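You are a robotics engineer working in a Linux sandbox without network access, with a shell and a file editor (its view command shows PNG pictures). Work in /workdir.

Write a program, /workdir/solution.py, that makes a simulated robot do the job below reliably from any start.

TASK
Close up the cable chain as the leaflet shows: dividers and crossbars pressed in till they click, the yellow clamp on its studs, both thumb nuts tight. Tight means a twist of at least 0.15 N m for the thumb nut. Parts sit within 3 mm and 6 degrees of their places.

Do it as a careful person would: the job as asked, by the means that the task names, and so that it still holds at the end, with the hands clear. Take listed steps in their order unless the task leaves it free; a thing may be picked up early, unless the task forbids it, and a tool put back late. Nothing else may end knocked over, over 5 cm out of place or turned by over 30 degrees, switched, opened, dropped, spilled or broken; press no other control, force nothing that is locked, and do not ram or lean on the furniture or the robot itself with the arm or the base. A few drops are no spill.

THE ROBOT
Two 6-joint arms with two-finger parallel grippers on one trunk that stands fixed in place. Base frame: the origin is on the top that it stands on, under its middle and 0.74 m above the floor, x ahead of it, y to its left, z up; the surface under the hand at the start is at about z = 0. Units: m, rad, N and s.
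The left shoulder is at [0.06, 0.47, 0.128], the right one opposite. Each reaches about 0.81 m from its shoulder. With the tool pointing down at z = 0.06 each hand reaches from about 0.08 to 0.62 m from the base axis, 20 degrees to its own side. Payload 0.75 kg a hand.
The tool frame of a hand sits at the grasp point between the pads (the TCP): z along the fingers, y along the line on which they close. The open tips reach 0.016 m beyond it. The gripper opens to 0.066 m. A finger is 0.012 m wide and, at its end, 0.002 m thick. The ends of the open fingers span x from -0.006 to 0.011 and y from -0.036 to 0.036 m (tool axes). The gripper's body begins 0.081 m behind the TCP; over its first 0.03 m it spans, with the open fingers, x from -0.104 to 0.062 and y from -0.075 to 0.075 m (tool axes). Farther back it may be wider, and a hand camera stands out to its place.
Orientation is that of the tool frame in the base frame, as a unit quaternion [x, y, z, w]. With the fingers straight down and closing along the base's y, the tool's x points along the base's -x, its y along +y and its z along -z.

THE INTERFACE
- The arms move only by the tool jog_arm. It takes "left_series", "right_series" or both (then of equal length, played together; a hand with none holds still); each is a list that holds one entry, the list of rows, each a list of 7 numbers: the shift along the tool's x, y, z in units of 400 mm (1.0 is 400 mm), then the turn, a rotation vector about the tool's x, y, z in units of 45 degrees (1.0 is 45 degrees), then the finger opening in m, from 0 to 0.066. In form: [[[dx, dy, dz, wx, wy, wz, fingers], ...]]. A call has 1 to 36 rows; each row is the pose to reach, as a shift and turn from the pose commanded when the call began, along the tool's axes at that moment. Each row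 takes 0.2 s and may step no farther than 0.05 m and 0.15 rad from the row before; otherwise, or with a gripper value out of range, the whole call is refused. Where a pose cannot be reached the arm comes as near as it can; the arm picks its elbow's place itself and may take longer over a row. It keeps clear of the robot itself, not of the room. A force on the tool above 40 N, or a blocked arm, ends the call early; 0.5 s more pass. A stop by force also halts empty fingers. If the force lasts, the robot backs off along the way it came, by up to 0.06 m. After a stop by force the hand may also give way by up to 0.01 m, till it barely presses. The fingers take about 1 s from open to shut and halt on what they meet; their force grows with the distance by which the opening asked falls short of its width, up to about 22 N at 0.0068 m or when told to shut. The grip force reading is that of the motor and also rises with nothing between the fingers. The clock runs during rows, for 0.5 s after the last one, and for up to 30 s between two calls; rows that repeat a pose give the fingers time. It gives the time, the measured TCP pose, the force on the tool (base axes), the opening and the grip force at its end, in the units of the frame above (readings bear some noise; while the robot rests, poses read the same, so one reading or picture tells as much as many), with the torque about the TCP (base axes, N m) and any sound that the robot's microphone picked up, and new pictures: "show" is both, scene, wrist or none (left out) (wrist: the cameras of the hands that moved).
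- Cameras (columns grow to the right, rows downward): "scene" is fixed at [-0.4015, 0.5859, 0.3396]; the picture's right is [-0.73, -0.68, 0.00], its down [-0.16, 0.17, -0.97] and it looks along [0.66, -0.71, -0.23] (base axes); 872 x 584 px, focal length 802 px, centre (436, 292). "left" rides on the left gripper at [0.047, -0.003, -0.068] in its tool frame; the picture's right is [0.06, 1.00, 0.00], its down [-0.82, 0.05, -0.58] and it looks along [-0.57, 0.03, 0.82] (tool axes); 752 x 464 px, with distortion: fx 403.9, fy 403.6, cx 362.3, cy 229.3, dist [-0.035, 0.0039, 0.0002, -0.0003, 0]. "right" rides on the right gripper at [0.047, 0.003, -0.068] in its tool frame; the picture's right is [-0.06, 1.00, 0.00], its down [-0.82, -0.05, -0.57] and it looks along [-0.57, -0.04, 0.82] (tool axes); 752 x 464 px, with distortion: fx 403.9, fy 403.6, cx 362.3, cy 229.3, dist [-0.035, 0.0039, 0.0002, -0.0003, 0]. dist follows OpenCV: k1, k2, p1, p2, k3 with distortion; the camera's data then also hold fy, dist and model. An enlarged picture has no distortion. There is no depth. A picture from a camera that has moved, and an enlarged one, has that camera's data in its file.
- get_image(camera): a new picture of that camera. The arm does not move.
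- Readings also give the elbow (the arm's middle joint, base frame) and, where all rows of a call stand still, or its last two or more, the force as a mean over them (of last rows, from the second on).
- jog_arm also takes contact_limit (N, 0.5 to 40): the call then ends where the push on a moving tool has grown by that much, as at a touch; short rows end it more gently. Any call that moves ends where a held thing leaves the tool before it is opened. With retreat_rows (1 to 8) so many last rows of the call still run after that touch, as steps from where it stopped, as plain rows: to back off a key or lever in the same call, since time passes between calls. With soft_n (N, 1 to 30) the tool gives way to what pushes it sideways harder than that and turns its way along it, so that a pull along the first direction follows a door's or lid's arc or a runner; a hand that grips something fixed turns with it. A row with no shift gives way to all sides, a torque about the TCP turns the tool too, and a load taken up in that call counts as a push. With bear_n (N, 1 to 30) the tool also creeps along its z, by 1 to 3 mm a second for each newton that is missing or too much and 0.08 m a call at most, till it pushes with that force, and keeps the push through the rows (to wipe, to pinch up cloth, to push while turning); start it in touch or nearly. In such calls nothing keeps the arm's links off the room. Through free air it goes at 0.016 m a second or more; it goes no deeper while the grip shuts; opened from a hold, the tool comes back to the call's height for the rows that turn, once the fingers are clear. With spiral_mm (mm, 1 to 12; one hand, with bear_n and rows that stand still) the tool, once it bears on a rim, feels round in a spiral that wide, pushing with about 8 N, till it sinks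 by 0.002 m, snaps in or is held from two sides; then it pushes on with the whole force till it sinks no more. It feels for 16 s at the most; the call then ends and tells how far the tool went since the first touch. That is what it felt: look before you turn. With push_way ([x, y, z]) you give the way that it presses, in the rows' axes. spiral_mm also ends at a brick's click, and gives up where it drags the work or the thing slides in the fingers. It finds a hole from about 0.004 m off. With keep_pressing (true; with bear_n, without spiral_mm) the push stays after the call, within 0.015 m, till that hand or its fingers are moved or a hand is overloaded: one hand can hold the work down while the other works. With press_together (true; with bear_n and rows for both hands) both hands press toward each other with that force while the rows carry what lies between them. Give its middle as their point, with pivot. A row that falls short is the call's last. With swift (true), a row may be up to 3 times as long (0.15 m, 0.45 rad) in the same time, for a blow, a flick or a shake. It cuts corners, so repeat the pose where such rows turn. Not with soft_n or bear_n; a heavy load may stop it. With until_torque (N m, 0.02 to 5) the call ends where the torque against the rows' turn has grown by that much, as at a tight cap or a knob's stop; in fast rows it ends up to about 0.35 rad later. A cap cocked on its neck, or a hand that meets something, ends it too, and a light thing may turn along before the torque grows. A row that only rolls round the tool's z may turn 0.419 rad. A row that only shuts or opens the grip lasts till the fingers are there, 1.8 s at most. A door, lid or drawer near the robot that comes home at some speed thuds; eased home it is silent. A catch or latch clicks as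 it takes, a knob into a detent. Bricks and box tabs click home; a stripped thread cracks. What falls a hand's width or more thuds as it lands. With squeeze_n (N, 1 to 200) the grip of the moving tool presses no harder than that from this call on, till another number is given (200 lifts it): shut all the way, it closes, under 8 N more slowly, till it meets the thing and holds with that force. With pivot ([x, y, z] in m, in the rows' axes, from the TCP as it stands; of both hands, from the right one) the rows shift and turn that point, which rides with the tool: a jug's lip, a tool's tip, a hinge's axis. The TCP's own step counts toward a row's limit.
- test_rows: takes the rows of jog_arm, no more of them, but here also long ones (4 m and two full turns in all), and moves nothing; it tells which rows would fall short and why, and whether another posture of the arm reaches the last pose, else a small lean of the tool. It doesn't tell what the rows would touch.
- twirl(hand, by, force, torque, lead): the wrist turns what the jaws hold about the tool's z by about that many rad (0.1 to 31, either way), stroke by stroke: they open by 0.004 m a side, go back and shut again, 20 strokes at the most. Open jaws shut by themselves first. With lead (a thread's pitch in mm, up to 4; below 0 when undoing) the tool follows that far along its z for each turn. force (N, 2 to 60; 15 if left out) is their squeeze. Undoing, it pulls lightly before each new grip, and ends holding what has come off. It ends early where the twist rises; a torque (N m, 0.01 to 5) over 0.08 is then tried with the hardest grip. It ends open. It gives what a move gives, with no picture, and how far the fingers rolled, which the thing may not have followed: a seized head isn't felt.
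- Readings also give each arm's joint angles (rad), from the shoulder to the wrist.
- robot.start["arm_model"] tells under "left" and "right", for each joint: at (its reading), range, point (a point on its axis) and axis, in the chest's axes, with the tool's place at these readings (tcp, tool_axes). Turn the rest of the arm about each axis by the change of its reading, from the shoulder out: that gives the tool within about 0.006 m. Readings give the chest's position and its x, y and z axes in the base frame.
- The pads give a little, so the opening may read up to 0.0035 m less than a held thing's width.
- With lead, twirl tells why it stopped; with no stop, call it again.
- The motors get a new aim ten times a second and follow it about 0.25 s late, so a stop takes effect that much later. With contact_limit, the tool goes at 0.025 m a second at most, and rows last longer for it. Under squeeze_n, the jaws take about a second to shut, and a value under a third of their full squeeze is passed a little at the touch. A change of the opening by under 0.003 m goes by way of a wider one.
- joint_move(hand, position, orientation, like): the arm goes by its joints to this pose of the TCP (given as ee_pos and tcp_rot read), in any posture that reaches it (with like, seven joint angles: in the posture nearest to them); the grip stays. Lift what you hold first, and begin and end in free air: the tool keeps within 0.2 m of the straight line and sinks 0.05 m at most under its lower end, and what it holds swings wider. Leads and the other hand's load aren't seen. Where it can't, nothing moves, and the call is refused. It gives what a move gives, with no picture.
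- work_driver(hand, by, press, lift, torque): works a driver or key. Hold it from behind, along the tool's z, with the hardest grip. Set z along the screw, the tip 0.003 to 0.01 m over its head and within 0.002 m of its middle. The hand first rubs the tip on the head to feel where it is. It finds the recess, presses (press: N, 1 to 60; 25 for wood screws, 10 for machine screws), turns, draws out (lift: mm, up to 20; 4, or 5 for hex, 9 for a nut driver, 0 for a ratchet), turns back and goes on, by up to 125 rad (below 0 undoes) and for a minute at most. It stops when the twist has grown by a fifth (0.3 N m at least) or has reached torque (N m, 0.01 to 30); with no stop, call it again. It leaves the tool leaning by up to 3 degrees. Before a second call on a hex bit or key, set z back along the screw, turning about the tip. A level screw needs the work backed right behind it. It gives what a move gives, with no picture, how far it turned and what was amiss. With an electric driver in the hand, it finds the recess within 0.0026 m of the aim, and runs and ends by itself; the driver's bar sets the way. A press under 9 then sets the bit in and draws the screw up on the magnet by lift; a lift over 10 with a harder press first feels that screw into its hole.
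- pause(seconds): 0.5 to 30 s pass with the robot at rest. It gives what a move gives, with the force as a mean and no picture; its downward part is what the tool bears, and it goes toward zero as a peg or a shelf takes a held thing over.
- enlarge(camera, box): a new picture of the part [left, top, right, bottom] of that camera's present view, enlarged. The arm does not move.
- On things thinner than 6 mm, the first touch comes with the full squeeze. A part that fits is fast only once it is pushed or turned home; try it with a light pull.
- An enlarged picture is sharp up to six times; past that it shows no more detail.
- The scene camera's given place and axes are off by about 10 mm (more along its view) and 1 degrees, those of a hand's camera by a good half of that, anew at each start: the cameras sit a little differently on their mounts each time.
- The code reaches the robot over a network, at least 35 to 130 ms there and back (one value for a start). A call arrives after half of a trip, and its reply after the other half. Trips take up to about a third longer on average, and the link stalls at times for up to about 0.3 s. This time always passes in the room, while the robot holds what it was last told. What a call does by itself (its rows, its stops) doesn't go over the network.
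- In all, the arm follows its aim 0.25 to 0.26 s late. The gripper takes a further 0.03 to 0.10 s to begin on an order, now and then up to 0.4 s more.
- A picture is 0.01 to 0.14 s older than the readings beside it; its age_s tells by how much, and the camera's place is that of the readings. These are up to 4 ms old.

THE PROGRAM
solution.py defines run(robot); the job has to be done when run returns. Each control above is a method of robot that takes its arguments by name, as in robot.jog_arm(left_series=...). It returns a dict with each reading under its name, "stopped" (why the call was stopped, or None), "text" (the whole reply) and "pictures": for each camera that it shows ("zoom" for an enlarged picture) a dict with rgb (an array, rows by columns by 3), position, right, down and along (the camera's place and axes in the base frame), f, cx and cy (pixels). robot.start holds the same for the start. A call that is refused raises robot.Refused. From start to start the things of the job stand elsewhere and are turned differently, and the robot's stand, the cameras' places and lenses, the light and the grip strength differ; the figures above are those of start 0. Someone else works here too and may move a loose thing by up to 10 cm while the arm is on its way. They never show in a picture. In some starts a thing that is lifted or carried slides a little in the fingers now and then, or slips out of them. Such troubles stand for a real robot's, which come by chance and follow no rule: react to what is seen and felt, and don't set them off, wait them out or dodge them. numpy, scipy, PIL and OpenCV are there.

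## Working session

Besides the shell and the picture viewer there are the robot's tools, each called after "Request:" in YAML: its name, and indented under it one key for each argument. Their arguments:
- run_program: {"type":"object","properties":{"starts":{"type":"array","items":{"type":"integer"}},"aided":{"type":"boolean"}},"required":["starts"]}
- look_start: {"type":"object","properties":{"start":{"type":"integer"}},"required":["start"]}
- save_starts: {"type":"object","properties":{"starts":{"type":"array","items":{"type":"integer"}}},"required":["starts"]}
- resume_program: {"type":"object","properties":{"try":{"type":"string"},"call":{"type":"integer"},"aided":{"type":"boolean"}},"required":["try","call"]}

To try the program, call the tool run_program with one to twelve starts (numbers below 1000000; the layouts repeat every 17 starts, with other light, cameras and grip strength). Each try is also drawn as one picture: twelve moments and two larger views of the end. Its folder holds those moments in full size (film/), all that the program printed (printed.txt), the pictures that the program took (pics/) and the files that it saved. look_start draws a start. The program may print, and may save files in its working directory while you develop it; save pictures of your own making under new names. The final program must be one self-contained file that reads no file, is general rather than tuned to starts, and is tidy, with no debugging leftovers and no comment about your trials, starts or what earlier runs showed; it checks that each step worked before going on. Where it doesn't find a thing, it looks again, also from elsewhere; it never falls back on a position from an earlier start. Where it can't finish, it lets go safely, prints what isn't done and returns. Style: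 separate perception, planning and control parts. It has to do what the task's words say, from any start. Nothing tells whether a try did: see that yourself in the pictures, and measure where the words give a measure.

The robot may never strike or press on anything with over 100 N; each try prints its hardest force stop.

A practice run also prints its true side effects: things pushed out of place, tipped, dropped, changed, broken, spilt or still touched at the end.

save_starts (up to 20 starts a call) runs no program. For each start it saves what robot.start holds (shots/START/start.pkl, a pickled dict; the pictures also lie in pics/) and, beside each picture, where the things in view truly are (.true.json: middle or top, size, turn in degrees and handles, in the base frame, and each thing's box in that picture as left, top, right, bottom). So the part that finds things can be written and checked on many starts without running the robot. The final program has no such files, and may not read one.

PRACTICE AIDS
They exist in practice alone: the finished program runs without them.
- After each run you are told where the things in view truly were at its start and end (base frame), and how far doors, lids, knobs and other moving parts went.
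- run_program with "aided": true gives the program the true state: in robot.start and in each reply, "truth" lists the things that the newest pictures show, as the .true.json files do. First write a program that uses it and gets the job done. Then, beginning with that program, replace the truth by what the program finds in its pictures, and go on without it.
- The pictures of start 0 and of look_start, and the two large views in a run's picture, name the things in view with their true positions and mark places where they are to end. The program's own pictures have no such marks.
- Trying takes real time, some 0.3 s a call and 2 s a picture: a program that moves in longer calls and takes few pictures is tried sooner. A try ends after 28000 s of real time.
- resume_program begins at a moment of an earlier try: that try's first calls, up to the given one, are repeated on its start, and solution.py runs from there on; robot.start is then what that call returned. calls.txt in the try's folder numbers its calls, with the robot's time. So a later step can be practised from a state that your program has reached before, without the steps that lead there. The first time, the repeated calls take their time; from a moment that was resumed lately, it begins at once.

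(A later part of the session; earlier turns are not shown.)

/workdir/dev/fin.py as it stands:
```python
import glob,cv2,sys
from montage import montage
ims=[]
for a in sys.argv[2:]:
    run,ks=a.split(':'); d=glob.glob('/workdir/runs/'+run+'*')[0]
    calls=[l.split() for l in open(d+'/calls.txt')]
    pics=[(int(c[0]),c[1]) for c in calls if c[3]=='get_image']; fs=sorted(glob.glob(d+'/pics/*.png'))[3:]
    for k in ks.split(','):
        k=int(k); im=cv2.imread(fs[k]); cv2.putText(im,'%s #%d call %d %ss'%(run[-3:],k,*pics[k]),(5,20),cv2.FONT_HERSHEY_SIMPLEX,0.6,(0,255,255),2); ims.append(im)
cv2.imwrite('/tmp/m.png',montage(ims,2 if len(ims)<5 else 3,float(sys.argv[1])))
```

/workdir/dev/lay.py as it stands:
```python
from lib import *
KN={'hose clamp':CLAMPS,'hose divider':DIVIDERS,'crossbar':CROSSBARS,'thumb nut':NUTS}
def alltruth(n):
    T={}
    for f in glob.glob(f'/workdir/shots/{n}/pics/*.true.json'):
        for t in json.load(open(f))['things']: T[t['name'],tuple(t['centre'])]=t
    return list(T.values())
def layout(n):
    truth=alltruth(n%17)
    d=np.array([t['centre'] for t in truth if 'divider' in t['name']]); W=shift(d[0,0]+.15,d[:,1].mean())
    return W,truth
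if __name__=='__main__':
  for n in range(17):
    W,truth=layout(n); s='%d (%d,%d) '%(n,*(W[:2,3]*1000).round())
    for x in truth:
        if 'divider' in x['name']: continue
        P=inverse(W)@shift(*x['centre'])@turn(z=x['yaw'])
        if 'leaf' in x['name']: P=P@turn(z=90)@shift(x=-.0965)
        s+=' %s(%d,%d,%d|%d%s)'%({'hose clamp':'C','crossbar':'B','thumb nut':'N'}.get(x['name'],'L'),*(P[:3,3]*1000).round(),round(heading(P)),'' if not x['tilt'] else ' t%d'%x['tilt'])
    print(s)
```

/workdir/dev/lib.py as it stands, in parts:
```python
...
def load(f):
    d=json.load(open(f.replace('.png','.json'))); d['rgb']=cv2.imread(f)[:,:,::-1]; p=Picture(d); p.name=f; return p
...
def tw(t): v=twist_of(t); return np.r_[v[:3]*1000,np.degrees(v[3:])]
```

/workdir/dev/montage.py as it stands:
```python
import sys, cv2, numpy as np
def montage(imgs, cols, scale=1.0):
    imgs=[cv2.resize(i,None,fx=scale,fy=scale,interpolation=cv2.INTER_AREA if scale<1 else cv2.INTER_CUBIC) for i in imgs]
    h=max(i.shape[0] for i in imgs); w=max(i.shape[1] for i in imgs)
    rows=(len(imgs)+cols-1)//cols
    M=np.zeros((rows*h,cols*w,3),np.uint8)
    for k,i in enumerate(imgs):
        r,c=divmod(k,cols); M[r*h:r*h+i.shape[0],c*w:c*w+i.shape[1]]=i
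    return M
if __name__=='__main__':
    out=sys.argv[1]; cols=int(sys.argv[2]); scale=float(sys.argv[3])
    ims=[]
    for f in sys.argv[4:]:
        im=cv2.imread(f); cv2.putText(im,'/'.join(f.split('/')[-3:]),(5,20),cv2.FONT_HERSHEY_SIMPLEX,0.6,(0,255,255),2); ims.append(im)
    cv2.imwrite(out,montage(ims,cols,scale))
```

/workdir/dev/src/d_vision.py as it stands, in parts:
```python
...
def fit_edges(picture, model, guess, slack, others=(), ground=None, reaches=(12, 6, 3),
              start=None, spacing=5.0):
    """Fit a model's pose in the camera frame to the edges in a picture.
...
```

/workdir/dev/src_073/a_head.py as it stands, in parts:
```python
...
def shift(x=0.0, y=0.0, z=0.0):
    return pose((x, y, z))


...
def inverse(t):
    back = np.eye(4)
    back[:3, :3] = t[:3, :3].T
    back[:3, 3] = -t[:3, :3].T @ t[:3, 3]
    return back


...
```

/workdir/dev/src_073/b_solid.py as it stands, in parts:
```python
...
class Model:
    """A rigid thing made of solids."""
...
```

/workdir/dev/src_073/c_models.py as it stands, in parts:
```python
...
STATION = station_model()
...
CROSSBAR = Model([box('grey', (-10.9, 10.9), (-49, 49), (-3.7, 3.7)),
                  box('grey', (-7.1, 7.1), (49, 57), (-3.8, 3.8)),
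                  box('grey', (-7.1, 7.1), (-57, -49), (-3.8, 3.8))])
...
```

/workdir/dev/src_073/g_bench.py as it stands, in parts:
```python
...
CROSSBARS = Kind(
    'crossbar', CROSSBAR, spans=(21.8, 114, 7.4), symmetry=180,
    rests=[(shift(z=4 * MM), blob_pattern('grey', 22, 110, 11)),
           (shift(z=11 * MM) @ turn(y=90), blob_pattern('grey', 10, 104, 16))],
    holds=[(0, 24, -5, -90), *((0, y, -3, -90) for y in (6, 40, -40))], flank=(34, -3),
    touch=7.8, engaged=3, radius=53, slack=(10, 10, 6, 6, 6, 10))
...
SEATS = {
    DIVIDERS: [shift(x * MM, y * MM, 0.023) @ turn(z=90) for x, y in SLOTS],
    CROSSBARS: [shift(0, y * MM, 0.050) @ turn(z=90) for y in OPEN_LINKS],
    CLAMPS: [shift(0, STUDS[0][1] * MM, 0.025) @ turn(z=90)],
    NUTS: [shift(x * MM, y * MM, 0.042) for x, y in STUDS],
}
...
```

View /tmp/m.png

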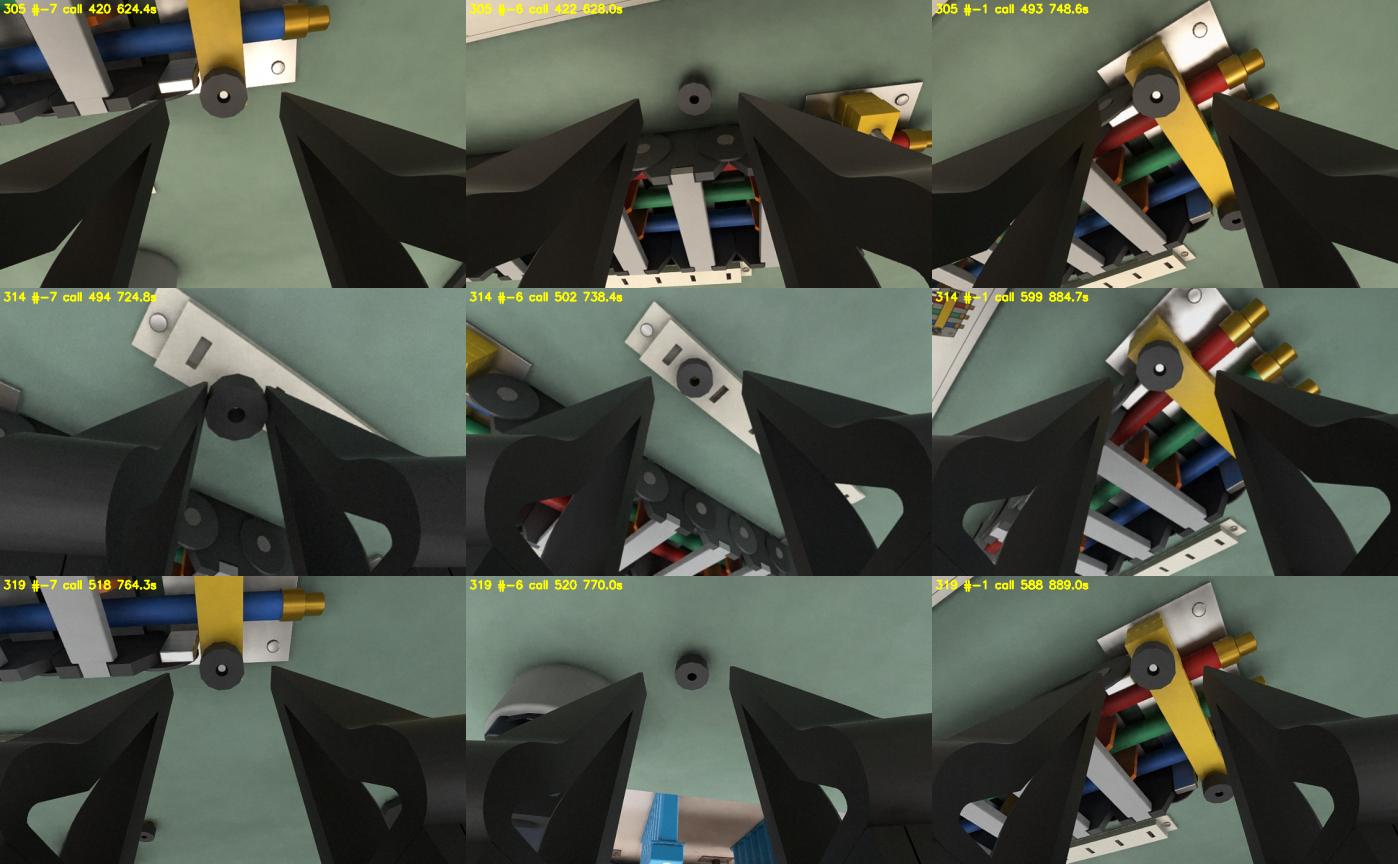

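View /workdir/runs/075_start305/film.png

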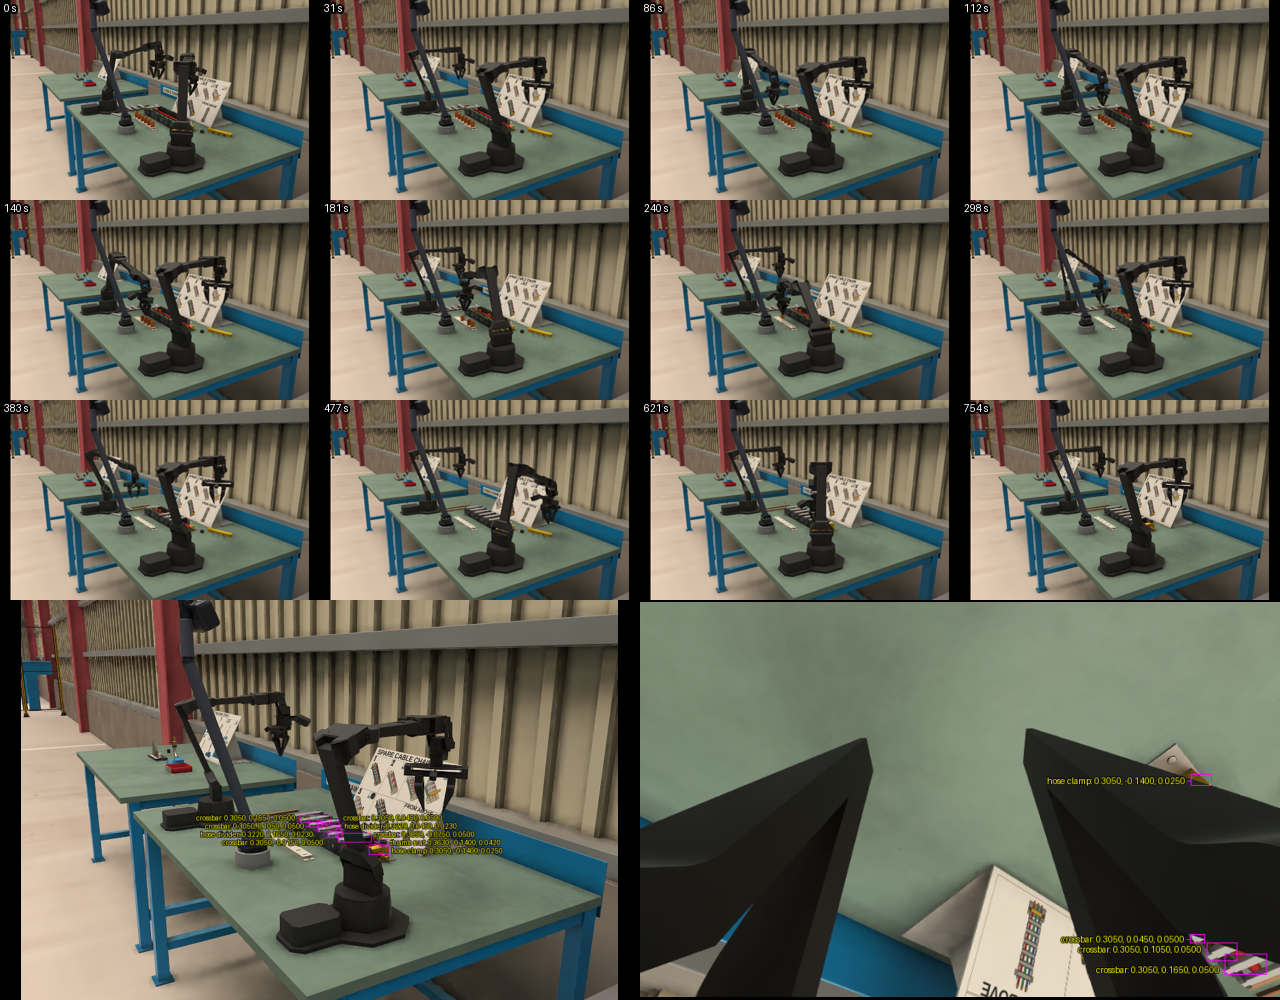

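```bash
cd /workdir/dev; cat > t83.py <<'E'
from lay import *
d=glob.glob('/workdir/runs/'+sys.argv[1]+'*')[0]; n=int(d.split('start')[-1]); W,_=layout(n)
calls=[l.split() for l in open(d+'/calls.txt')]; pics=[(int(c[0]),c[1]) for c in calls if c[3]=='get_image']; fs=sorted(glob.glob(d+'/pics/*.png'))[3:]
bars=SEATS[CROSSBARS]
for k in range(len(fs)-22,len(fs)):
    p=load(fs[k]); g=inverse(p.stated)@W; fing=[]
    best=None
    for dx,dy in ((0,0),(.012,0),(-.012,0),(0,.012),(0,-.012)):
        M=Model(STATION.solids)
        f=fit_edges(p,M,g@shift(dx,dy),[.02]*3+[.08]*3,[(CROSSBAR,g@shift(dx,dy)@b) for b in bars],reaches=(30,14,6,3))
        if best is None or f.merit>best.merit: best=f
    g=best.placed; f=fit_edges(p,STATION,g,[.005]*3+[.02]*3,[(CROSSBAR,g@b) for b in bars],reaches=(5,3)); g=f.placed
    s=''
    if f.count>250 and f.support>0.4:
        for b in bars:
            h=fit_edges(p,CROSSBAR,g@b,[.001,.001,.003,.03,.03,.01],[(STATION,g)],ground=g,reaches=(5,3),spacing=2.5)
            if h.support>0.6 and h.count>80: s+=' y%d:%s'%(b[1,3]*1000,tw(inverse(g@b)@h.placed)[2:5].round(1))
    print(k,pics[k],'%.2f %d'%(f.support,f.count),s)
E
python3 t83.py 075_start314; python3 - <<'E'
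calls=[l.split() for l in open('/workdir/runs/075_start305/calls.txt')]
pics=[(int(c[0]),c[1]) for c in calls if c[3]=='get_image']
print([(k,p) for k,p in enumerate(pics) if 240<p[0]<285]); print(calls[249:262])
E
```

```text
68 (366, '501.6') 0.61 748  y90:[ 1.5  0.1 -0.6]
69 (375, '515.3') 0.11 29 
70 (377, '516.9') 0.06 5 
71 (384, '530.1') 0.29 385 
72 (386, '531.4') 0.23 332 
73 (398, '543.5') 0.39 556 
74 (400, '546.7') 0.24 156 
75 (402, '548.2') 0.23 90 
76 (408, '557.8') 0.37 543 
77 (410, '559.1') 0.35 563 
78 (418, '566.2') 0.36 544 
79 (427, '579.3') 0.52 362  y-150:[-1.7  1.  -0.8]
80 (482, '678.4') 0.47 386  y-150:[-1.7  0.6 -1.1]
81 (485, '709.4') 0.36 664 
82 (487, '711.0') 0.26 302 
83 (494, '724.8') 0.16 190 
84 (502, '738.4') 0.43 576  y-30:[-0.4  0.1 -0.4] y30:[-0.4  0.1 -0.7]
85 (504, '740.1') 0.35 398 
86 (510, '748.4') 0.30 384 
87 (512, '750.0') 0.26 309 
88 (521, '762.7') 0.37 563 
89 (599, '884.7') 0.42 643  y-150:[-1.1  0.6 -0.9] y-90:[ 0.7  0.6 -0.7]
[(51, (253, '385.5')), (52, (256, '388.0')), (53, (272, '404.1')), (54, (274, '406.1')), (55, (281, '416.7')), (56, (283, '418.1'))]
[['250', '374.5', 's', 'test_rows'], ['251', '383.0', 's', 'jog_arm'], ['252', '385.4', 's', 'jog_arm'], ['253', '385.5', 's', 'get_image'], ['254', '387.0', 's', 'jog_arm'], ['255', '387.9', 's', 'joint_move'], ['256', '388.0', 's', 'get_image'], ['257', '388.9', 's', 'jog_arm'], ['258', '389.7', 's', 'joint_move'], ['259', '390.6', 's', 'joint_move'], ['260', '391.6', 's', 'jog_arm'], ['261', '392.4', 's', 'jog_arm'], ['262', '393.9', 's', 'jog_arm']]
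```

```bash
cd /workdir/dev; python3 fin.py 0.62 075_start305:51,52,53 075_start314:68,84,89; grep -h "truly, at the end" -r ../runs/*/printed.txt 2>/dev/null | head -1 | cut -c1-100; grep -h "crossbar.*at \[" ../runs/07[12]*/trace.txt | awk '{print}' | grep -E "at \[ *-?[01]\.[0-9]* " | head -0; grep -h "heard\|snap" ../runs/072_start293/trace.txt | head -14 | cut -c1-200
```

```text
[45 99s p16]    !  heard: snap
[64 123s p20]    !  heard: snap
[86 152s p24]    !  heard: snap
[106 177s p28]    !  heard: snap
[127 203s p32]    !  heard: snap
[150 231s p36]    !  heard: snap
[199 307s p44]    !  heard: snap
[230 351s p49]    !  heard: snap
[259 386s p54]    !  heard: snap
[289 420s p59]    !  heard: snap
[320 456s p64]    !  heard: snap
```

View /tmp/m.png

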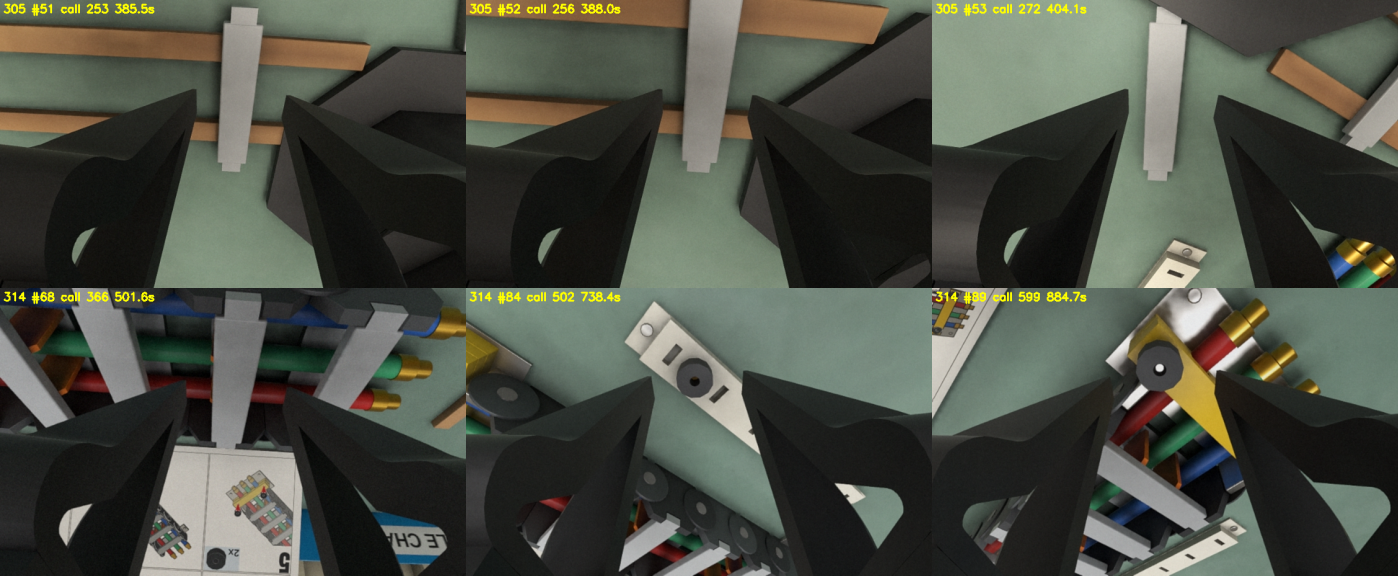

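Request:
run_program:
  starts: [325,326,327,328,329,330,331,332,333,334,335,336]

```text
start 325: the program ran to its end; ended at 863 s after 581 calls; force stops 0; side effects: none; picture: runs/076_start325/film.png
truly, at the start (base frame, m): hose clamp middle [0.102, -0.281, 0.009], turned -128.0 degrees; hose divider middle [0.155, 0.085, 0.026], turned 0.0 degrees; hose divider middle [0.155, 0.041, 0.026], turned 0.0 degrees; hose divider middle [0.155, -0.003, 0.026], turned 0.0 degrees; hose divider middle [0.155, -0.047, 0.026], turned 0.0 degrees; hose divider middle [0.155, -0.091, 0.026], turned 0.0 degrees; hose divider middle [0.155, -0.135, 0.026], turned 0.0 degrees; crossbar middle [0.085, 0.262, 0.004], turned 25.0 degrees; crossbar middle [0.198, 0.308, 0.012], turned 0.0 degrees; crossbar middle [0.25, 0.302, 0.012], turned 1.0 degrees; crossbar middle [0.302, 0.308, 0.012], turned -1.0 degrees; crossbar middle [0.424, 0.336, 0.004], turned 1.0 degrees; thumb nut middle [0.308, -0.37, 0.008], turned -35.0 degrees; thumb nut middle [0.213, -0.124, 0.008], turned -129.0 degrees; cable chain leaflet middle [0.526, -0.025, 0.133], turned -88.0 degrees
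truly, at the end (base frame, m): hose clamp middle [0.305, -0.24, 0.025], turned 90.0 degrees; hose divider middle [0.322, 0.065, 0.023], turned -90.0 degrees; hose divider middle [0.288, 0.065, 0.023], turned 90.0 degrees; hose divider middle [0.288, -0.175, 0.023], turned -90.0 degrees; hose divider middle [0.322, -0.055, 0.023], turned 90.0 degrees; hose divider middle [0.288, -0.055, 0.023], turned 90.0 degrees; hose divider middle [0.322, -0.175, 0.023], turned -90.0 degrees; crossbar middle [0.305, 0.005, 0.05], turned 90.0 degrees; crossbar middle [0.305, -0.055, 0.05], turned -90.0 degrees; crossbar middle [0.305, -0.175, 0.05], turned -90.0 degrees; crossbar middle [0.305, 0.065, 0.05], turned -90.0 degrees; crossbar middle [0.305, -0.115, 0.05], turned 90.0 degrees; thumb nut middle [0.363, -0.24, 0.042], turned -129.0 degrees; thumb nut middle [0.247, -0.24, 0.042], turned 110.0 degrees
the crossbar slipped out
The cable chain is closed up.

start 326: the program ran to its end; ended at 858 s after 559 calls; force stops 0; side effects: none; picture: runs/076_start326/film.png
truly, at the start (base frame, m): hose clamp middle [0.388, -0.376, 0.009], turned -56.0 degrees; hose divider middle [0.255, 0.135, 0.026], turned 0.0 degrees; hose divider middle [0.255, 0.091, 0.026], turned 0.0 degrees; hose divider middle [0.255, 0.047, 0.026], turned 0.0 degrees; hose divider middle [0.255, 0.003, 0.026], turned 0.0 degrees; hose divider middle [0.255, -0.041, 0.026], turned 0.0 degrees; hose divider middle [0.255, -0.085, 0.026], turned 0.0 degrees; crossbar middle [0.175, 0.319, 0.004], turned -36.0 degrees; crossbar middle [0.298, 0.358, 0.012], turned 0.0 degrees; crossbar middle [0.34, 0.355, 0.012], turned 2.0 degrees; crossbar middle [0.402, 0.358,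 0.012], turned -1.0 degrees; crossbar middle [0.541, 0.312, 0.004], turned 9.0 degrees; thumb nut middle [0.136, 0.046, 0.008], turned -122.0 degrees; thumb nut middle [0.162, -0.077, 0.008], turned 117.0 degrees; cable chain leaflet middle [0.607, -0.024, 0.133], turned -92.0 degrees
truly, at the end (base frame, m): hose clamp middle [0.405, -0.191, 0.025], turned 90.0 degrees; hose divider middle [0.422, 0.115, 0.023], turned -90.0 degrees; hose divider middle [0.388, 0.115, 0.023], turned 90.0 degrees; hose divider middle [0.388, -0.125, 0.023], turned -90.0 degrees; hose divider middle [0.422, -0.005, 0.023], turned 90.0 degrees; hose divider middle [0.388, -0.005, 0.023], turned 90.0 degrees; hose divider middle [0.422, -0.125, 0.023], turned 90.0 degrees; crossbar middle [0.405, 0.115, 0.05], turned -90.0 degrees; crossbar middle [0.405, -0.125, 0.05], turned 90.0 degrees; crossbar middle [0.405, -0.065, 0.05], turned -90.0 degrees; crossbar middle [0.405, 0.055, 0.05], turned -90.0 degrees; crossbar middle [0.405, -0.005, 0.05], turned 90.0 degrees; thumb nut middle [0.463, -0.19, 0.042], turned 171.0 degrees; thumb nut middle [0.347, -0.19, 0.042], turned -4.0 degrees
a crossbar is not where it was
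The cable chain is closed up.

start 327: the program ran to its end; ended at 817 s after 535 calls; force stops 0; side effects: none; picture: runs/076_start327/film.png
truly, at the start (base frame, m): hose clamp middle [0.427, -0.059, 0.009], turned 0.0 degrees; hose divider middle [0.205, 0.135, 0.026], turned 0.0 degrees; hose divider middle [0.205, 0.091, 0.026], turned 0.0 degrees; hose divider middle [0.205, 0.047, 0.026], turned 0.0 degrees; hose divider middle [0.205, 0.003, 0.026], turned 0.0 degrees; hose divider middle [0.205, -0.041, 0.026], turned 0.0 degrees; hose divider middle [0.205, -0.085, 0.026], turned 0.0 degrees; crossbar middle [0.126, 0.343, 0.004], turned 11.0 degrees; crossbar middle [0.259, 0.356, 0.012], turned 0.0 degrees; crossbar middle [0.306, 0.356, 0.012], turned -2.0 degrees; crossbar middle [0.352, 0.358, 0.012], turned -1.0 degrees; crossbar middle [0.476, 0.34, 0.004], turned -10.0 degrees; thumb nut middle [0.292, -0.293, 0.008], turned -153.0 degrees; thumb nut middle [0.118, -0.039, 0.008], turned -16.0 degrees; cable chain leaflet middle [0.591, -0.024, 0.133], turned -90.0 degrees
truly, at the end (base frame, m): hose clamp middle [0.355, -0.19, 0.025], turned 90.0 degrees; hose divider middle [0.372, 0.115, 0.023], turned -90.0 degrees; hose divider middle [0.338, 0.115, 0.023], turned 91.0 degrees; hose divider middle [0.372, -0.005, 0.023], turned 90.0 degrees; hose divider middle [0.338, -0.005, 0.023], turned -90.0 degrees; crossbar middle [0.355, 0.115, 0.05], turned 90.0 degrees; crossbar middle [0.355, 0.055, 0.05], turned -90.0 degrees; crossbar middle [0.355, -0.125, 0.05], turned -90.0 degrees; crossbar middle [0.355, -0.065, 0.05], turned 90.0 degrees; crossbar middle [0.355, -0.005, 0.05], turned 90.0 degrees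; thumb nut middle [0.297, -0.19, 0.042], turned 77.0 degrees; thumb nut middle [0.413, -0.19, 0.042], turned -9.0 degrees
The cable chain is closed up.

start 328: the program ran to its end; ended at 843 s after 564 calls; force stops 0; side effects: none; picture: runs/076_start328/film.png
truly, at the start (base frame, m): hose clamp middle [0.232, -0.249, 0.009], turned 117.0 degrees; hose divider middle [0.255, 0.085, 0.026], turned 0.0 degrees; hose divider middle [0.255, 0.041, 0.026], turned 0.0 degrees; hose divider middle [0.255, -0.003, 0.026], turned 0.0 degrees; hose divider middle [0.255, -0.047, 0.026], turned 0.0 degrees; hose divider middle [0.255, -0.091, 0.026], turned 0.0 degrees; hose divider middle [0.255, -0.135, 0.026], turned 0.0 degrees; crossbar middle [0.217, 0.213, 0.004], turned 27.0 degrees; crossbar middle [0.303, 0.302, 0.012], turned 0.0 degrees; crossbar middle [0.35, 0.302, 0.012], turned 1.0 degrees; crossbar middle [0.404, 0.306, 0.012], turned 3.0 degrees; crossbar middle [0.484, 0.241, 0.009], turned 1.0 degrees; thumb nut middle [0.116, 0.025, 0.008], turned 146.0 degrees; thumb nut middle [0.097, -0.238, 0.008], turned -167.0 degrees; cable chain leaflet middle [0.614, -0.098, 0.133], turned -96.0 degrees
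truly, at the end (base frame, m): hose clamp middle [0.405, -0.24, 0.025], turned -90.0 degrees; hose divider middle [0.422, 0.065, 0.023], turned -90.0 degrees; hose divider middle [0.388, 0.065, 0.023], turned 90.0 degrees; hose divider middle [0.388, -0.175, 0.023], turned -90.0 degrees; hose divider middle [0.422, -0.055, 0.023], turned 90.0 degrees; hose divider middle [0.388, -0.055, 0.023], turned -90.0 degrees; hose divider middle [0.422, -0.175, 0.023], turned -90.0 degrees; crossbar middle [0.405, -0.175, 0.05], turned -90.0 degrees; crossbar middle [0.405, 0.065, 0.05], turned 90.0 degrees; crossbar middle [0.405, -0.115, 0.05], turned -90.0 degrees; crossbar middle [0.405, -0.055, 0.05], turned 90.0 degrees; crossbar middle [0.405, 0.005, 0.05], turned -90.0 degrees; thumb nut middle [0.463, -0.24, 0.042], turned 135.0 degrees
The cable chain is closed up.

start 329: the program ran to its end; ended at 910 s after 626 calls; force stops 0; side effects: none; picture: runs/076_start329/film.png
truly, at the start (base frame, m): hose clamp middle [0.238, -0.248, 0.009], turned 5.0 degrees; hose divider middle [0.255, 0.135, 0.026], turned 0.0 degrees; hose divider middle [0.255, 0.091, 0.026], turned 0.0 degrees; hose divider middle [0.255, 0.047, 0.026], turned 0.0 degrees; hose divider middle [0.255, 0.003, 0.026], turned 0.0 degrees; hose divider middle [0.255, -0.041, 0.026], turned 0.0 degrees; hose divider middle [0.255, -0.085, 0.026], turned 0.0 degrees; crossbar middle [0.166, 0.341, 0.004], turned 33.0 degrees; crossbar middle [0.289, 0.357, 0.012], turned 3.0 degrees; crossbar middle [0.35, 0.352, 0.012], turned 1.0 degrees; crossbar middle [0.402, 0.354, 0.012], turned -2.0 degrees; crossbar middle [0.53, 0.323, 0.004], turned -17.0 degrees;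 thumb nut middle [0.296, 0.063, 0.008], turned -90.0 degrees; thumb nut middle [0.314, -0.127, 0.008], turned 20.0 degrees; cable chain leaflet middle [0.598, 0.024, 0.133], turned -84.0 degrees
truly, at the end (base frame, m): hose clamp middle [0.405, -0.19, 0.025], turned 90.0 degrees; hose divider middle [0.422, 0.115, 0.023], turned -90.0 degrees; hose divider middle [0.388, 0.115, 0.023], turned 90.0 degrees; hose divider middle [0.388, -0.125, 0.023], turned 90.0 degrees; hose divider middle [0.422, -0.005, 0.023], turned 90.0 degrees; hose divider middle [0.388, -0.005, 0.023], turned 90.0 degrees; hose divider middle [0.422, -0.125, 0.023], turned 90.0 degrees; crossbar middle [0.405, 0.115, 0.05], turned 90.0 degrees; crossbar middle [0.405, -0.065, 0.05], turned -90.0 degrees; crossbar middle [0.405, -0.125, 0.05], turned 90.0 degrees; crossbar middle [0.405, -0.005, 0.05], turned 90.0 degrees; crossbar middle [0.405, 0.055, 0.05], turned 90.0 degrees; thumb nut middle [0.463, -0.19, 0.042], turned 140.0 degrees; thumb nut middle [0.347, -0.19, 0.042], turned -103.0 degrees
left arm stopped in row 12 (left hand): the held thing left the tool; the commanded pose is now the measured one
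the fingers do not get around the crossbar
The cable chain is closed up.

start 330: the program ran to its end; ended at 823 s after 514 calls; force stops 0; side effects: none; picture: runs/076_start330/film.png
truly, at the start (base frame, m): hose clamp middle [0.17, -0.343, 0.009], turned 172.0 degrees; hose divider middle [0.205, 0.085, 0.026], turned 0.0 degrees; hose divider middle [0.205, 0.041, 0.026], turned 0.0 degrees; hose divider middle [0.205, -0.003, 0.026], turned 0.0 degrees; hose divider middle [0.205, -0.047, 0.026], turned 0.0 degrees; hose divider middle [0.205, -0.091, 0.026], turned 0.0 degrees; hose divider middle [0.205, -0.135, 0.026], turned 0.0 degrees; crossbar middle [0.085, 0.288, 0.004], turned 6.0 degrees; crossbar middle [0.166, 0.252, 0.01], turned -22.0 degrees; crossbar middle [0.3, 0.302, 0.012], turned 1.0 degrees; crossbar middle [0.349, 0.302, 0.012], turned -2.0 degrees; crossbar middle [0.505, 0.307, 0.004], turned -8.0 degrees; thumb nut middle [0.409, -0.367, 0.008], turned -16.0 degrees; thumb nut middle [0.205, -0.22, 0.008], turned 9.0 degrees; cable chain leaflet middle [0.596, -0.077, 0.133], turned -88.0 degrees
truly, at the end (base frame, m): hose clamp middle [0.355, -0.24, 0.025], turned 90.0 degrees; hose divider middle [0.372, 0.065, 0.023], turned -90.0 degrees; hose divider middle [0.338, 0.065, 0.023], turned 90.0 degrees; hose divider middle [0.338, -0.175, 0.023], turned -90.0 degrees; hose divider middle [0.372, -0.055, 0.023], turned 90.0 degrees; hose divider middle [0.338, -0.055, 0.023], turned -90.0 degrees; hose divider middle [0.372, -0.175, 0.023], turned -90.0 degrees; crossbar middle [0.355, 0.065, 0.05], turned 90.0 degrees; crossbar middle [0.355, 0.005, 0.05], turned 90.0 degrees; crossbar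 middle [0.355, -0.175, 0.05], turned -90.0 degrees; crossbar middle [0.355, -0.115, 0.05], turned 90.0 degrees; crossbar middle [0.355, -0.055, 0.05], turned 90.0 degrees; thumb nut middle [0.413, -0.24, 0.042], turned -69.0 degrees; thumb nut middle [0.297, -0.24, 0.042], turned -129.0 degrees
a crossbar is not where it was
The cable chain is closed up.

start 331: the program ran to its end; ended at 913 s after 571 calls; force stops 0; side effects: none; picture: runs/076_start331/film.png
truly, at the start (base frame, m): hose clamp middle [0.12, -0.181, 0.009], turned 62.0 degrees; hose divider middle [0.255, 0.235, 0.026], turned 0.0 degrees; hose divider middle [0.255, 0.191, 0.026], turned 0.0 degrees; hose divider middle [0.255, 0.147, 0.026], turned 0.0 degrees; hose divider middle [0.255, 0.103, 0.026], turned 0.0 degrees; hose divider middle [0.255, 0.059, 0.026], turned 0.0 degrees; hose divider middle [0.255, 0.015, 0.026], turned 0.0 degrees; crossbar middle [0.152, 0.319, 0.004], turned 23.0 degrees; crossbar middle [0.229, 0.392, 0.009], turned -10.0 degrees; crossbar middle [0.349, 0.454, 0.012], turned 2.0 degrees; crossbar middle [0.518, 0.357, 0.004], turned 0.0 degrees; crossbar middle [0.498, 0.493, 0.004], turned 22.0 degrees; thumb nut middle [0.419, -0.237, 0.008], turned -150.0 degrees; cable chain leaflet middle [0.644, 0.1, 0.133], turned -90.0 degrees
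truly, at the end (base frame, m): hose clamp middle [0.405, -0.09, 0.025], turned -90.0 degrees; hose divider middle [0.422, 0.215, 0.023], turned -90.0 degrees; hose divider middle [0.388, 0.215, 0.023], turned 89.0 degrees; hose divider middle [0.388, -0.025, 0.023], turned 91.0 degrees; hose divider middle [0.422, 0.095, 0.023], turned -90.0 degrees; hose divider middle [0.388, 0.095, 0.023], turned -90.0 degrees; hose divider middle [0.422, -0.025, 0.023], turned -90.0 degrees; crossbar middle [0.405, 0.215, 0.05], turned -90.0 degrees; crossbar middle [0.405, 0.095, 0.05], turned -90.0 degrees; crossbar middle [0.405, -0.025, 0.05], turned -90.0 degrees; crossbar middle [0.405, 0.155, 0.05], turned -90.0 degrees; crossbar middle [0.405, 0.035, 0.05], turned -90.0 degrees; thumb nut middle [0.463, -0.09, 0.042], turned 170.0 degrees; thumb nut middle [0.347, -0.09, 0.042], turned 82.0 degrees
left arm stopped in row 7 (left hand): the held thing left the tool; the commanded pose is now the measured one
a crossbar is not where it was
left arm finds no way
cannot see the crossbar in the fingers
The cable chain is closed up.

start 332: the program ran to its end; ended at 869 s after 585 calls; force stops 0; side effects: none; picture: runs/076_start332/film.png
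truly, at the start (base frame, m): hose clamp middle [0.23, -0.188, 0.009], turned -16.0 degrees; hose divider middle [0.255, 0.185, 0.026], turned 0.0 degrees; hose divider middle [0.255, 0.141, 0.026], turned 0.0 degrees; hose divider middle [0.255, 0.097, 0.026], turned 0.0 degrees; hose divider middle [0.255, 0.053, 0.026], turned 0.0 degrees; hose divider middle [0.255, 0.009, 0.026], turned 0.0 degrees; hose divider middle [0.255, -0.035, 0.026], turned 0.0 degrees; crossbar middle [0.15, 0.305, 0.004], turned 15.0 degrees; crossbar middle [0.237, 0.343, 0.01], turned -4.0 degrees; crossbar middle [0.35, 0.402, 0.012], turned 1.0 degrees; crossbar middle [0.39, 0.402, 0.012], turned 1.0 degrees; crossbar middle [0.513, 0.359, 0.004], turned -13.0 degrees; thumb nut middle [0.397, -0.23, 0.008], turned -55.0 degrees; thumb nut middle [0.403, -0.348, 0.008], turned 15.0 degrees; cable chain leaflet middle [0.605, -0.028, 0.133], turned -84.0 degrees
truly, at the end (base frame, m): hose clamp middle [0.405, -0.14, 0.025], turned 90.0 degrees; hose divider middle [0.422, 0.165, 0.023], turned -90.0 degrees; hose divider middle [0.388, 0.165, 0.023], turned 90.0 degrees; hose divider middle [0.388, -0.075, 0.023], turned 90.0 degrees; hose divider middle [0.422, 0.045, 0.023], turned -90.0 degrees; hose divider middle [0.388, 0.045, 0.023], turned 90.0 degrees; hose divider middle [0.422, -0.075, 0.023], turned 90.0 degrees; crossbar middle [0.405, -0.015, 0.05], turned -90.0 degrees; crossbar middle [0.405, 0.165, 0.05], turned 90.0 degrees; crossbar middle [0.405, 0.105, 0.05], turned -90.0 degrees; crossbar middle [0.405, 0.045, 0.05], turned -90.0 degrees; crossbar middle [0.405, -0.075, 0.05], turned 90.0 degrees; thumb nut middle [0.347, -0.14, 0.042], turned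 -129.0 degrees; thumb nut middle [0.463, -0.14, 0.042], turned -67.0 degrees
a crossbar is not where it was
missed the crossbar
a crossbar is not where it was
The cable chain is closed up.

start 333: the program ran to its end; ended at 782 s after 511 calls; force stops 0; side effects: none; picture: runs/076_start333/film.png
truly, at the start (base frame, m): hose clamp middle [0.215, -0.337, 0.009], turned -164.0 degrees; hose divider middle [0.155, 0.035, 0.026], turned 0.0 degrees; hose divider middle [0.155, -0.009, 0.026], turned 0.0 degrees; hose divider middle [0.155, -0.053, 0.026], turned 0.0 degrees; hose divider middle [0.155, -0.097, 0.026], turned 0.0 degrees; hose divider middle [0.155, -0.141, 0.026], turned 0.0 degrees; hose divider middle [0.155, -0.185, 0.026], turned 0.0 degrees; crossbar middle [0.061, 0.249, 0.004], turned -12.0 degrees; crossbar middle [0.198, 0.258, 0.012], turned 0.0 degrees; crossbar middle [0.257, 0.254, 0.012], turned 2.0 degrees; crossbar middle [0.301, 0.256, 0.012], turned -4.0 degrees; crossbar middle [0.48, 0.222, 0.004], turned -4.0 degrees; thumb nut middle [0.38, -0.091, 0.008], turned -8.0 degrees; thumb nut middle [0.335, -0.385, 0.008], turned -176.0 degrees; cable chain leaflet middle [0.541, -0.068, 0.133], turned -91.0 degrees
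truly, at the end (base frame, m): hose clamp middle [0.305, -0.29, 0.025], turned -90.0 degrees; hose divider middle [0.322, 0.015, 0.023], turned -90.0 degrees; hose divider middle [0.288, 0.015, 0.023], turned -90.0 degrees; hose divider middle [0.288, -0.225, 0.023], turned -90.0 degrees; hose divider middle [0.322, -0.105, 0.023], turned 91.0 degrees; hose divider middle [0.288, -0.105, 0.023], turned -90.0 degrees; hose divider middle [0.322, -0.225, 0.023], turned -90.0 degrees; crossbar middle [0.305, -0.045, 0.05], turned 90.0 degrees; crossbar middle [0.305, -0.225, 0.05], turned -90.0 degrees; crossbar middle [0.305, -0.165, 0.05], turned -90.0 degrees; crossbar middle [0.305, -0.105, 0.05], turned 90.0 degrees; crossbar middle [0.305, 0.015, 0.05], turned 90.0 degrees; thumb nut middle [0.363, -0.29, 0.042], turned -100.0 degrees; thumb nut middle [0.247, -0.29, 0.042], turned 83.0 degrees; cable chain leaflet middle [0.541, -0.068, 0.133], turned -91.0 degrees
The cable chain is closed up.

start 334: the program ran to its end; ended at 758 s after 500 calls; force stops 0; side effects: none; picture: runs/076_start334/film.png
truly, at the start (base frame, m): hose clamp middle [0.483, -0.406, 0.009], turned 159.0 degrees; hose divider middle [0.255, 0.085, 0.026], turned 0.0 degrees; hose divider middle [0.255, 0.041, 0.026], turned 0.0 degrees; hose divider middle [0.255, -0.003, 0.026], turned 0.0 degrees; hose divider middle [0.255, -0.047, 0.026], turned 0.0 degrees; hose divider middle [0.255, -0.091, 0.026], turned 0.0 degrees; hose divider middle [0.255, -0.135, 0.026], turned 0.0 degrees; crossbar middle [0.152, 0.291, 0.004], turned -37.0 degrees; crossbar middle [0.298, 0.308, 0.012], turned 0.0 degrees; crossbar middle [0.36, 0.308, 0.012],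 turned 1.0 degrees; crossbar middle [0.402, 0.308, 0.012], turned -1.0 degrees; crossbar middle [0.55, 0.314, 0.004], turned 7.0 degrees; thumb nut middle [0.331, -0.325, 0.008], turned -158.0 degrees; thumb nut middle [0.33, -0.406, 0.008], turned 131.0 degrees; cable chain leaflet middle [0.635, -0.051, 0.133], turned -88.0 degrees
truly, at the end (base frame, m): hose clamp middle [0.405, -0.24, 0.025], turned 90.0 degrees; hose divider middle [0.422, 0.065, 0.023], turned -90.0 degrees; hose divider middle [0.388, 0.065, 0.023], turned -90.0 degrees; hose divider middle [0.388, -0.175, 0.023], turned -90.0 degrees; hose divider middle [0.422, -0.055, 0.023], turned 90.0 degrees; hose divider middle [0.388, -0.055, 0.023], turned -90.0 degrees; hose divider middle [0.422, -0.175, 0.023], turned 90.0 degrees; crossbar middle [0.405, -0.055, 0.05], turned -90.0 degrees; crossbar middle [0.405, -0.175, 0.05], turned -90.0 degrees; crossbar middle [0.405, 0.065, 0.05], turned 90.0 degrees; crossbar middle [0.405, -0.115, 0.05], turned -90.0 degrees; crossbar middle [0.405, 0.005, 0.05], turned 90.0 degrees; thumb nut middle [0.347, -0.24, 0.042], turned -103.0 degrees; thumb nut middle [0.463, -0.24, 0.042], turned 49.0 degrees
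The cable chain is closed up.

start 335: the program ran to its end; ended at 812 s after 565 calls; force stops 0; side effects: none; picture: runs/076_start335/film.png
truly, at the start (base frame, m): hose clamp middle [0.219, -0.393, 0.009], turned 39.0 degrees; hose divider middle [0.155, 0.135, 0.026], turned 0.0 degrees; hose divider middle [0.155, 0.091, 0.026], turned 0.0 degrees; hose divider middle [0.155, 0.047, 0.026], turned 0.0 degrees; hose divider middle [0.155, 0.003, 0.026], turned 0.0 degrees; hose divider middle [0.155, -0.041, 0.026], turned 0.0 degrees; hose divider middle [0.155, -0.085, 0.026], turned 0.0 degrees; crossbar middle [0.183, 0.353, 0.012], turned -2.0 degrees; crossbar middle [0.25, 0.355, 0.012], turned 0.0 degrees; crossbar middle [0.302, 0.358, 0.012], turned -1.0 degrees; crossbar middle [0.474, 0.324, 0.004], turned -11.0 degrees; thumb nut middle [0.44, -0.408, 0.008], turned -75.0 degrees; thumb nut middle [0.071, -0.046, 0.008], turned 128.0 degrees; cable chain leaflet middle [0.507, -0.11, 0.133], turned -95.0 degrees
truly, at the end (base frame, m): hose clamp middle [0.305, -0.19, 0.025], turned 90.0 degrees; hose divider middle [0.322, 0.115, 0.023], turned -91.0 degrees; hose divider middle [0.288, 0.115, 0.023], turned 90.0 degrees; hose divider middle [0.288, -0.125, 0.023], turned -90.0 degrees; hose divider middle [0.322, -0.005, 0.023], turned 90.0 degrees; hose divider middle [0.288, -0.005, 0.023], turned -90.0 degrees; hose divider middle [0.322, -0.125, 0.023], turned -90.0 degrees; crossbar middle [0.305, 0.055, 0.05], turned 90.0 degrees; crossbar middle [0.305, 0.115, 0.05], turned -90.0 degrees; crossbar middle [0.305, -0.005, 0.05], turned -90.0 degrees; crossbar middle [0.305, -0.125, 0.05], turned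 -90.0 degrees; crossbar middle [0.305, -0.065, 0.05], turned 90.0 degrees; thumb nut middle [0.247, -0.19, 0.042], turned 110.0 degrees; thumb nut middle [0.363, -0.19, 0.042], turned 9.0 degrees; cable chain leaflet middle [0.507, -0.11, 0.133], turned -95.0 degrees
The cable chain is closed up.

start 336: the program ran to its end; ended at 729 s after 478 calls; force stops 0; side effects: none; picture: runs/076_start336/film.png
truly, at the start (base frame, m): hose clamp middle [0.354, -0.321, 0.009], turned -51.0 degrees; hose divider middle [0.205, 0.135, 0.026], turned 0.0 degrees; hose divider middle [0.205, 0.091, 0.026], turned 0.0 degrees; hose divider middle [0.205, 0.047, 0.026], turned 0.0 degrees; hose divider middle [0.205, 0.003, 0.026], turned 0.0 degrees; hose divider middle [0.205, -0.041, 0.026], turned 0.0 degrees; hose divider middle [0.205, -0.085, 0.026], turned 0.0 degrees; crossbar middle [0.175, 0.278, 0.008], turned 22.0 degrees; crossbar middle [0.248, 0.358, 0.012], turned 0.0 degrees; crossbar middle [0.286, 0.354, 0.012], turned 0.0 degrees; crossbar middle [0.352, 0.358, 0.012], turned -1.0 degrees; crossbar middle [0.53, 0.219, 0.004], turned -4.0 degrees; thumb nut middle [0.261, -0.256, 0.008], turned 166.0 degrees; cable chain leaflet middle [0.59, -0.071, 0.133], turned -89.0 degrees
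truly, at the end (base frame, m): hose clamp middle [0.355, -0.19, 0.025], turned 90.0 degrees; hose divider middle [0.372, 0.115, 0.023], turned -90.0 degrees; hose divider middle [0.338, 0.115, 0.023], turned 90.0 degrees; hose divider middle [0.372, -0.005, 0.023], turned 90.0 degrees; hose divider middle [0.338, -0.005, 0.023], turned 90.0 degrees; hose divider middle [0.372, -0.125, 0.023], turned 90.0 degrees; crossbar middle [0.355, 0.115, 0.05], turned 90.0 degrees; crossbar middle [0.355, 0.055, 0.05], turned -90.0 degrees; crossbar middle [0.355, -0.005, 0.05], turned 90.0 degrees; crossbar middle [0.355, -0.125, 0.05], turned -90.0 degrees; crossbar middle [0.355, -0.065, 0.05], turned 90.0 degrees; thumb nut middle [0.297, -0.19, 0.042], turned 26.0 degrees; thumb nut middle [0.413, -0.19, 0.042], turned 53.0 degrees
The cable chain is closed up.
```

```bash
cd /workdir/dev; python3 - <<'E'
calls=[l.split() for l in open('/workdir/runs/076_start331/calls.txt')]
pics=[(int(c[0]),c[1]) for c in calls if c[3]=='get_image']
print([(k,p[0]) for k,p in enumerate(pics) if k>30]); print([c[0] for c in calls if c[3]=='joint_move'])
E
python3 fin.py 0.62 076_start328:-7,-1
```

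```text
[(31, 128), (32, 137), (33, 139), (34, 145), (35, 147), (36, 158), (37, 160), (38, 166), (39, 168), (40, 173), (41, 183), (42, 194), (43, 206), (44, 208), (45, 215), (46, 217), (47, 229), (48, 231), (49, 237), (50, 239), (51, 246), (52, 255), (53, 257), (54, 270), (55, 275), (56, 277), (57, 284), (58, 287), (59, 289), (60, 291), (61, 298), (62, 300), (63, 308), (64, 321), (65, 323), (66, 329), (67, 335), (68, 337), (69, 339), (70, 345), (71, 347), (72, 355), (73, 363), (74, 365), (75, 372), (76, 374), (77, 387), (78, 390), (79, 392), (80, 399), (81, 401), (82, 409), (83, 463), (84, 466), (85, 468), (86, 475), (87, 483), (88, 485), (89, 491), (90, 493), (91, 502), (92, 570)]
['1', '2', '204', '226', '264', '265', '278', '330', '388', '452', '553']
```

View /tmp/m.png

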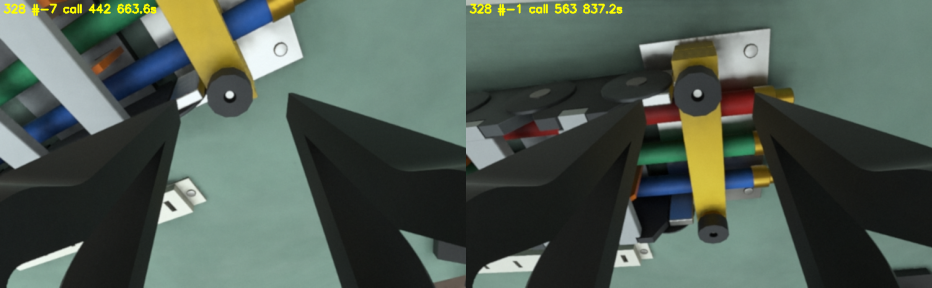

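```bash
cd /workdir/dev; python3 fin.py 0.62 076_start331:52,53,54,55,56,57,58,59,60,64,65,66,67,68,69
```

```text
(no output)
```

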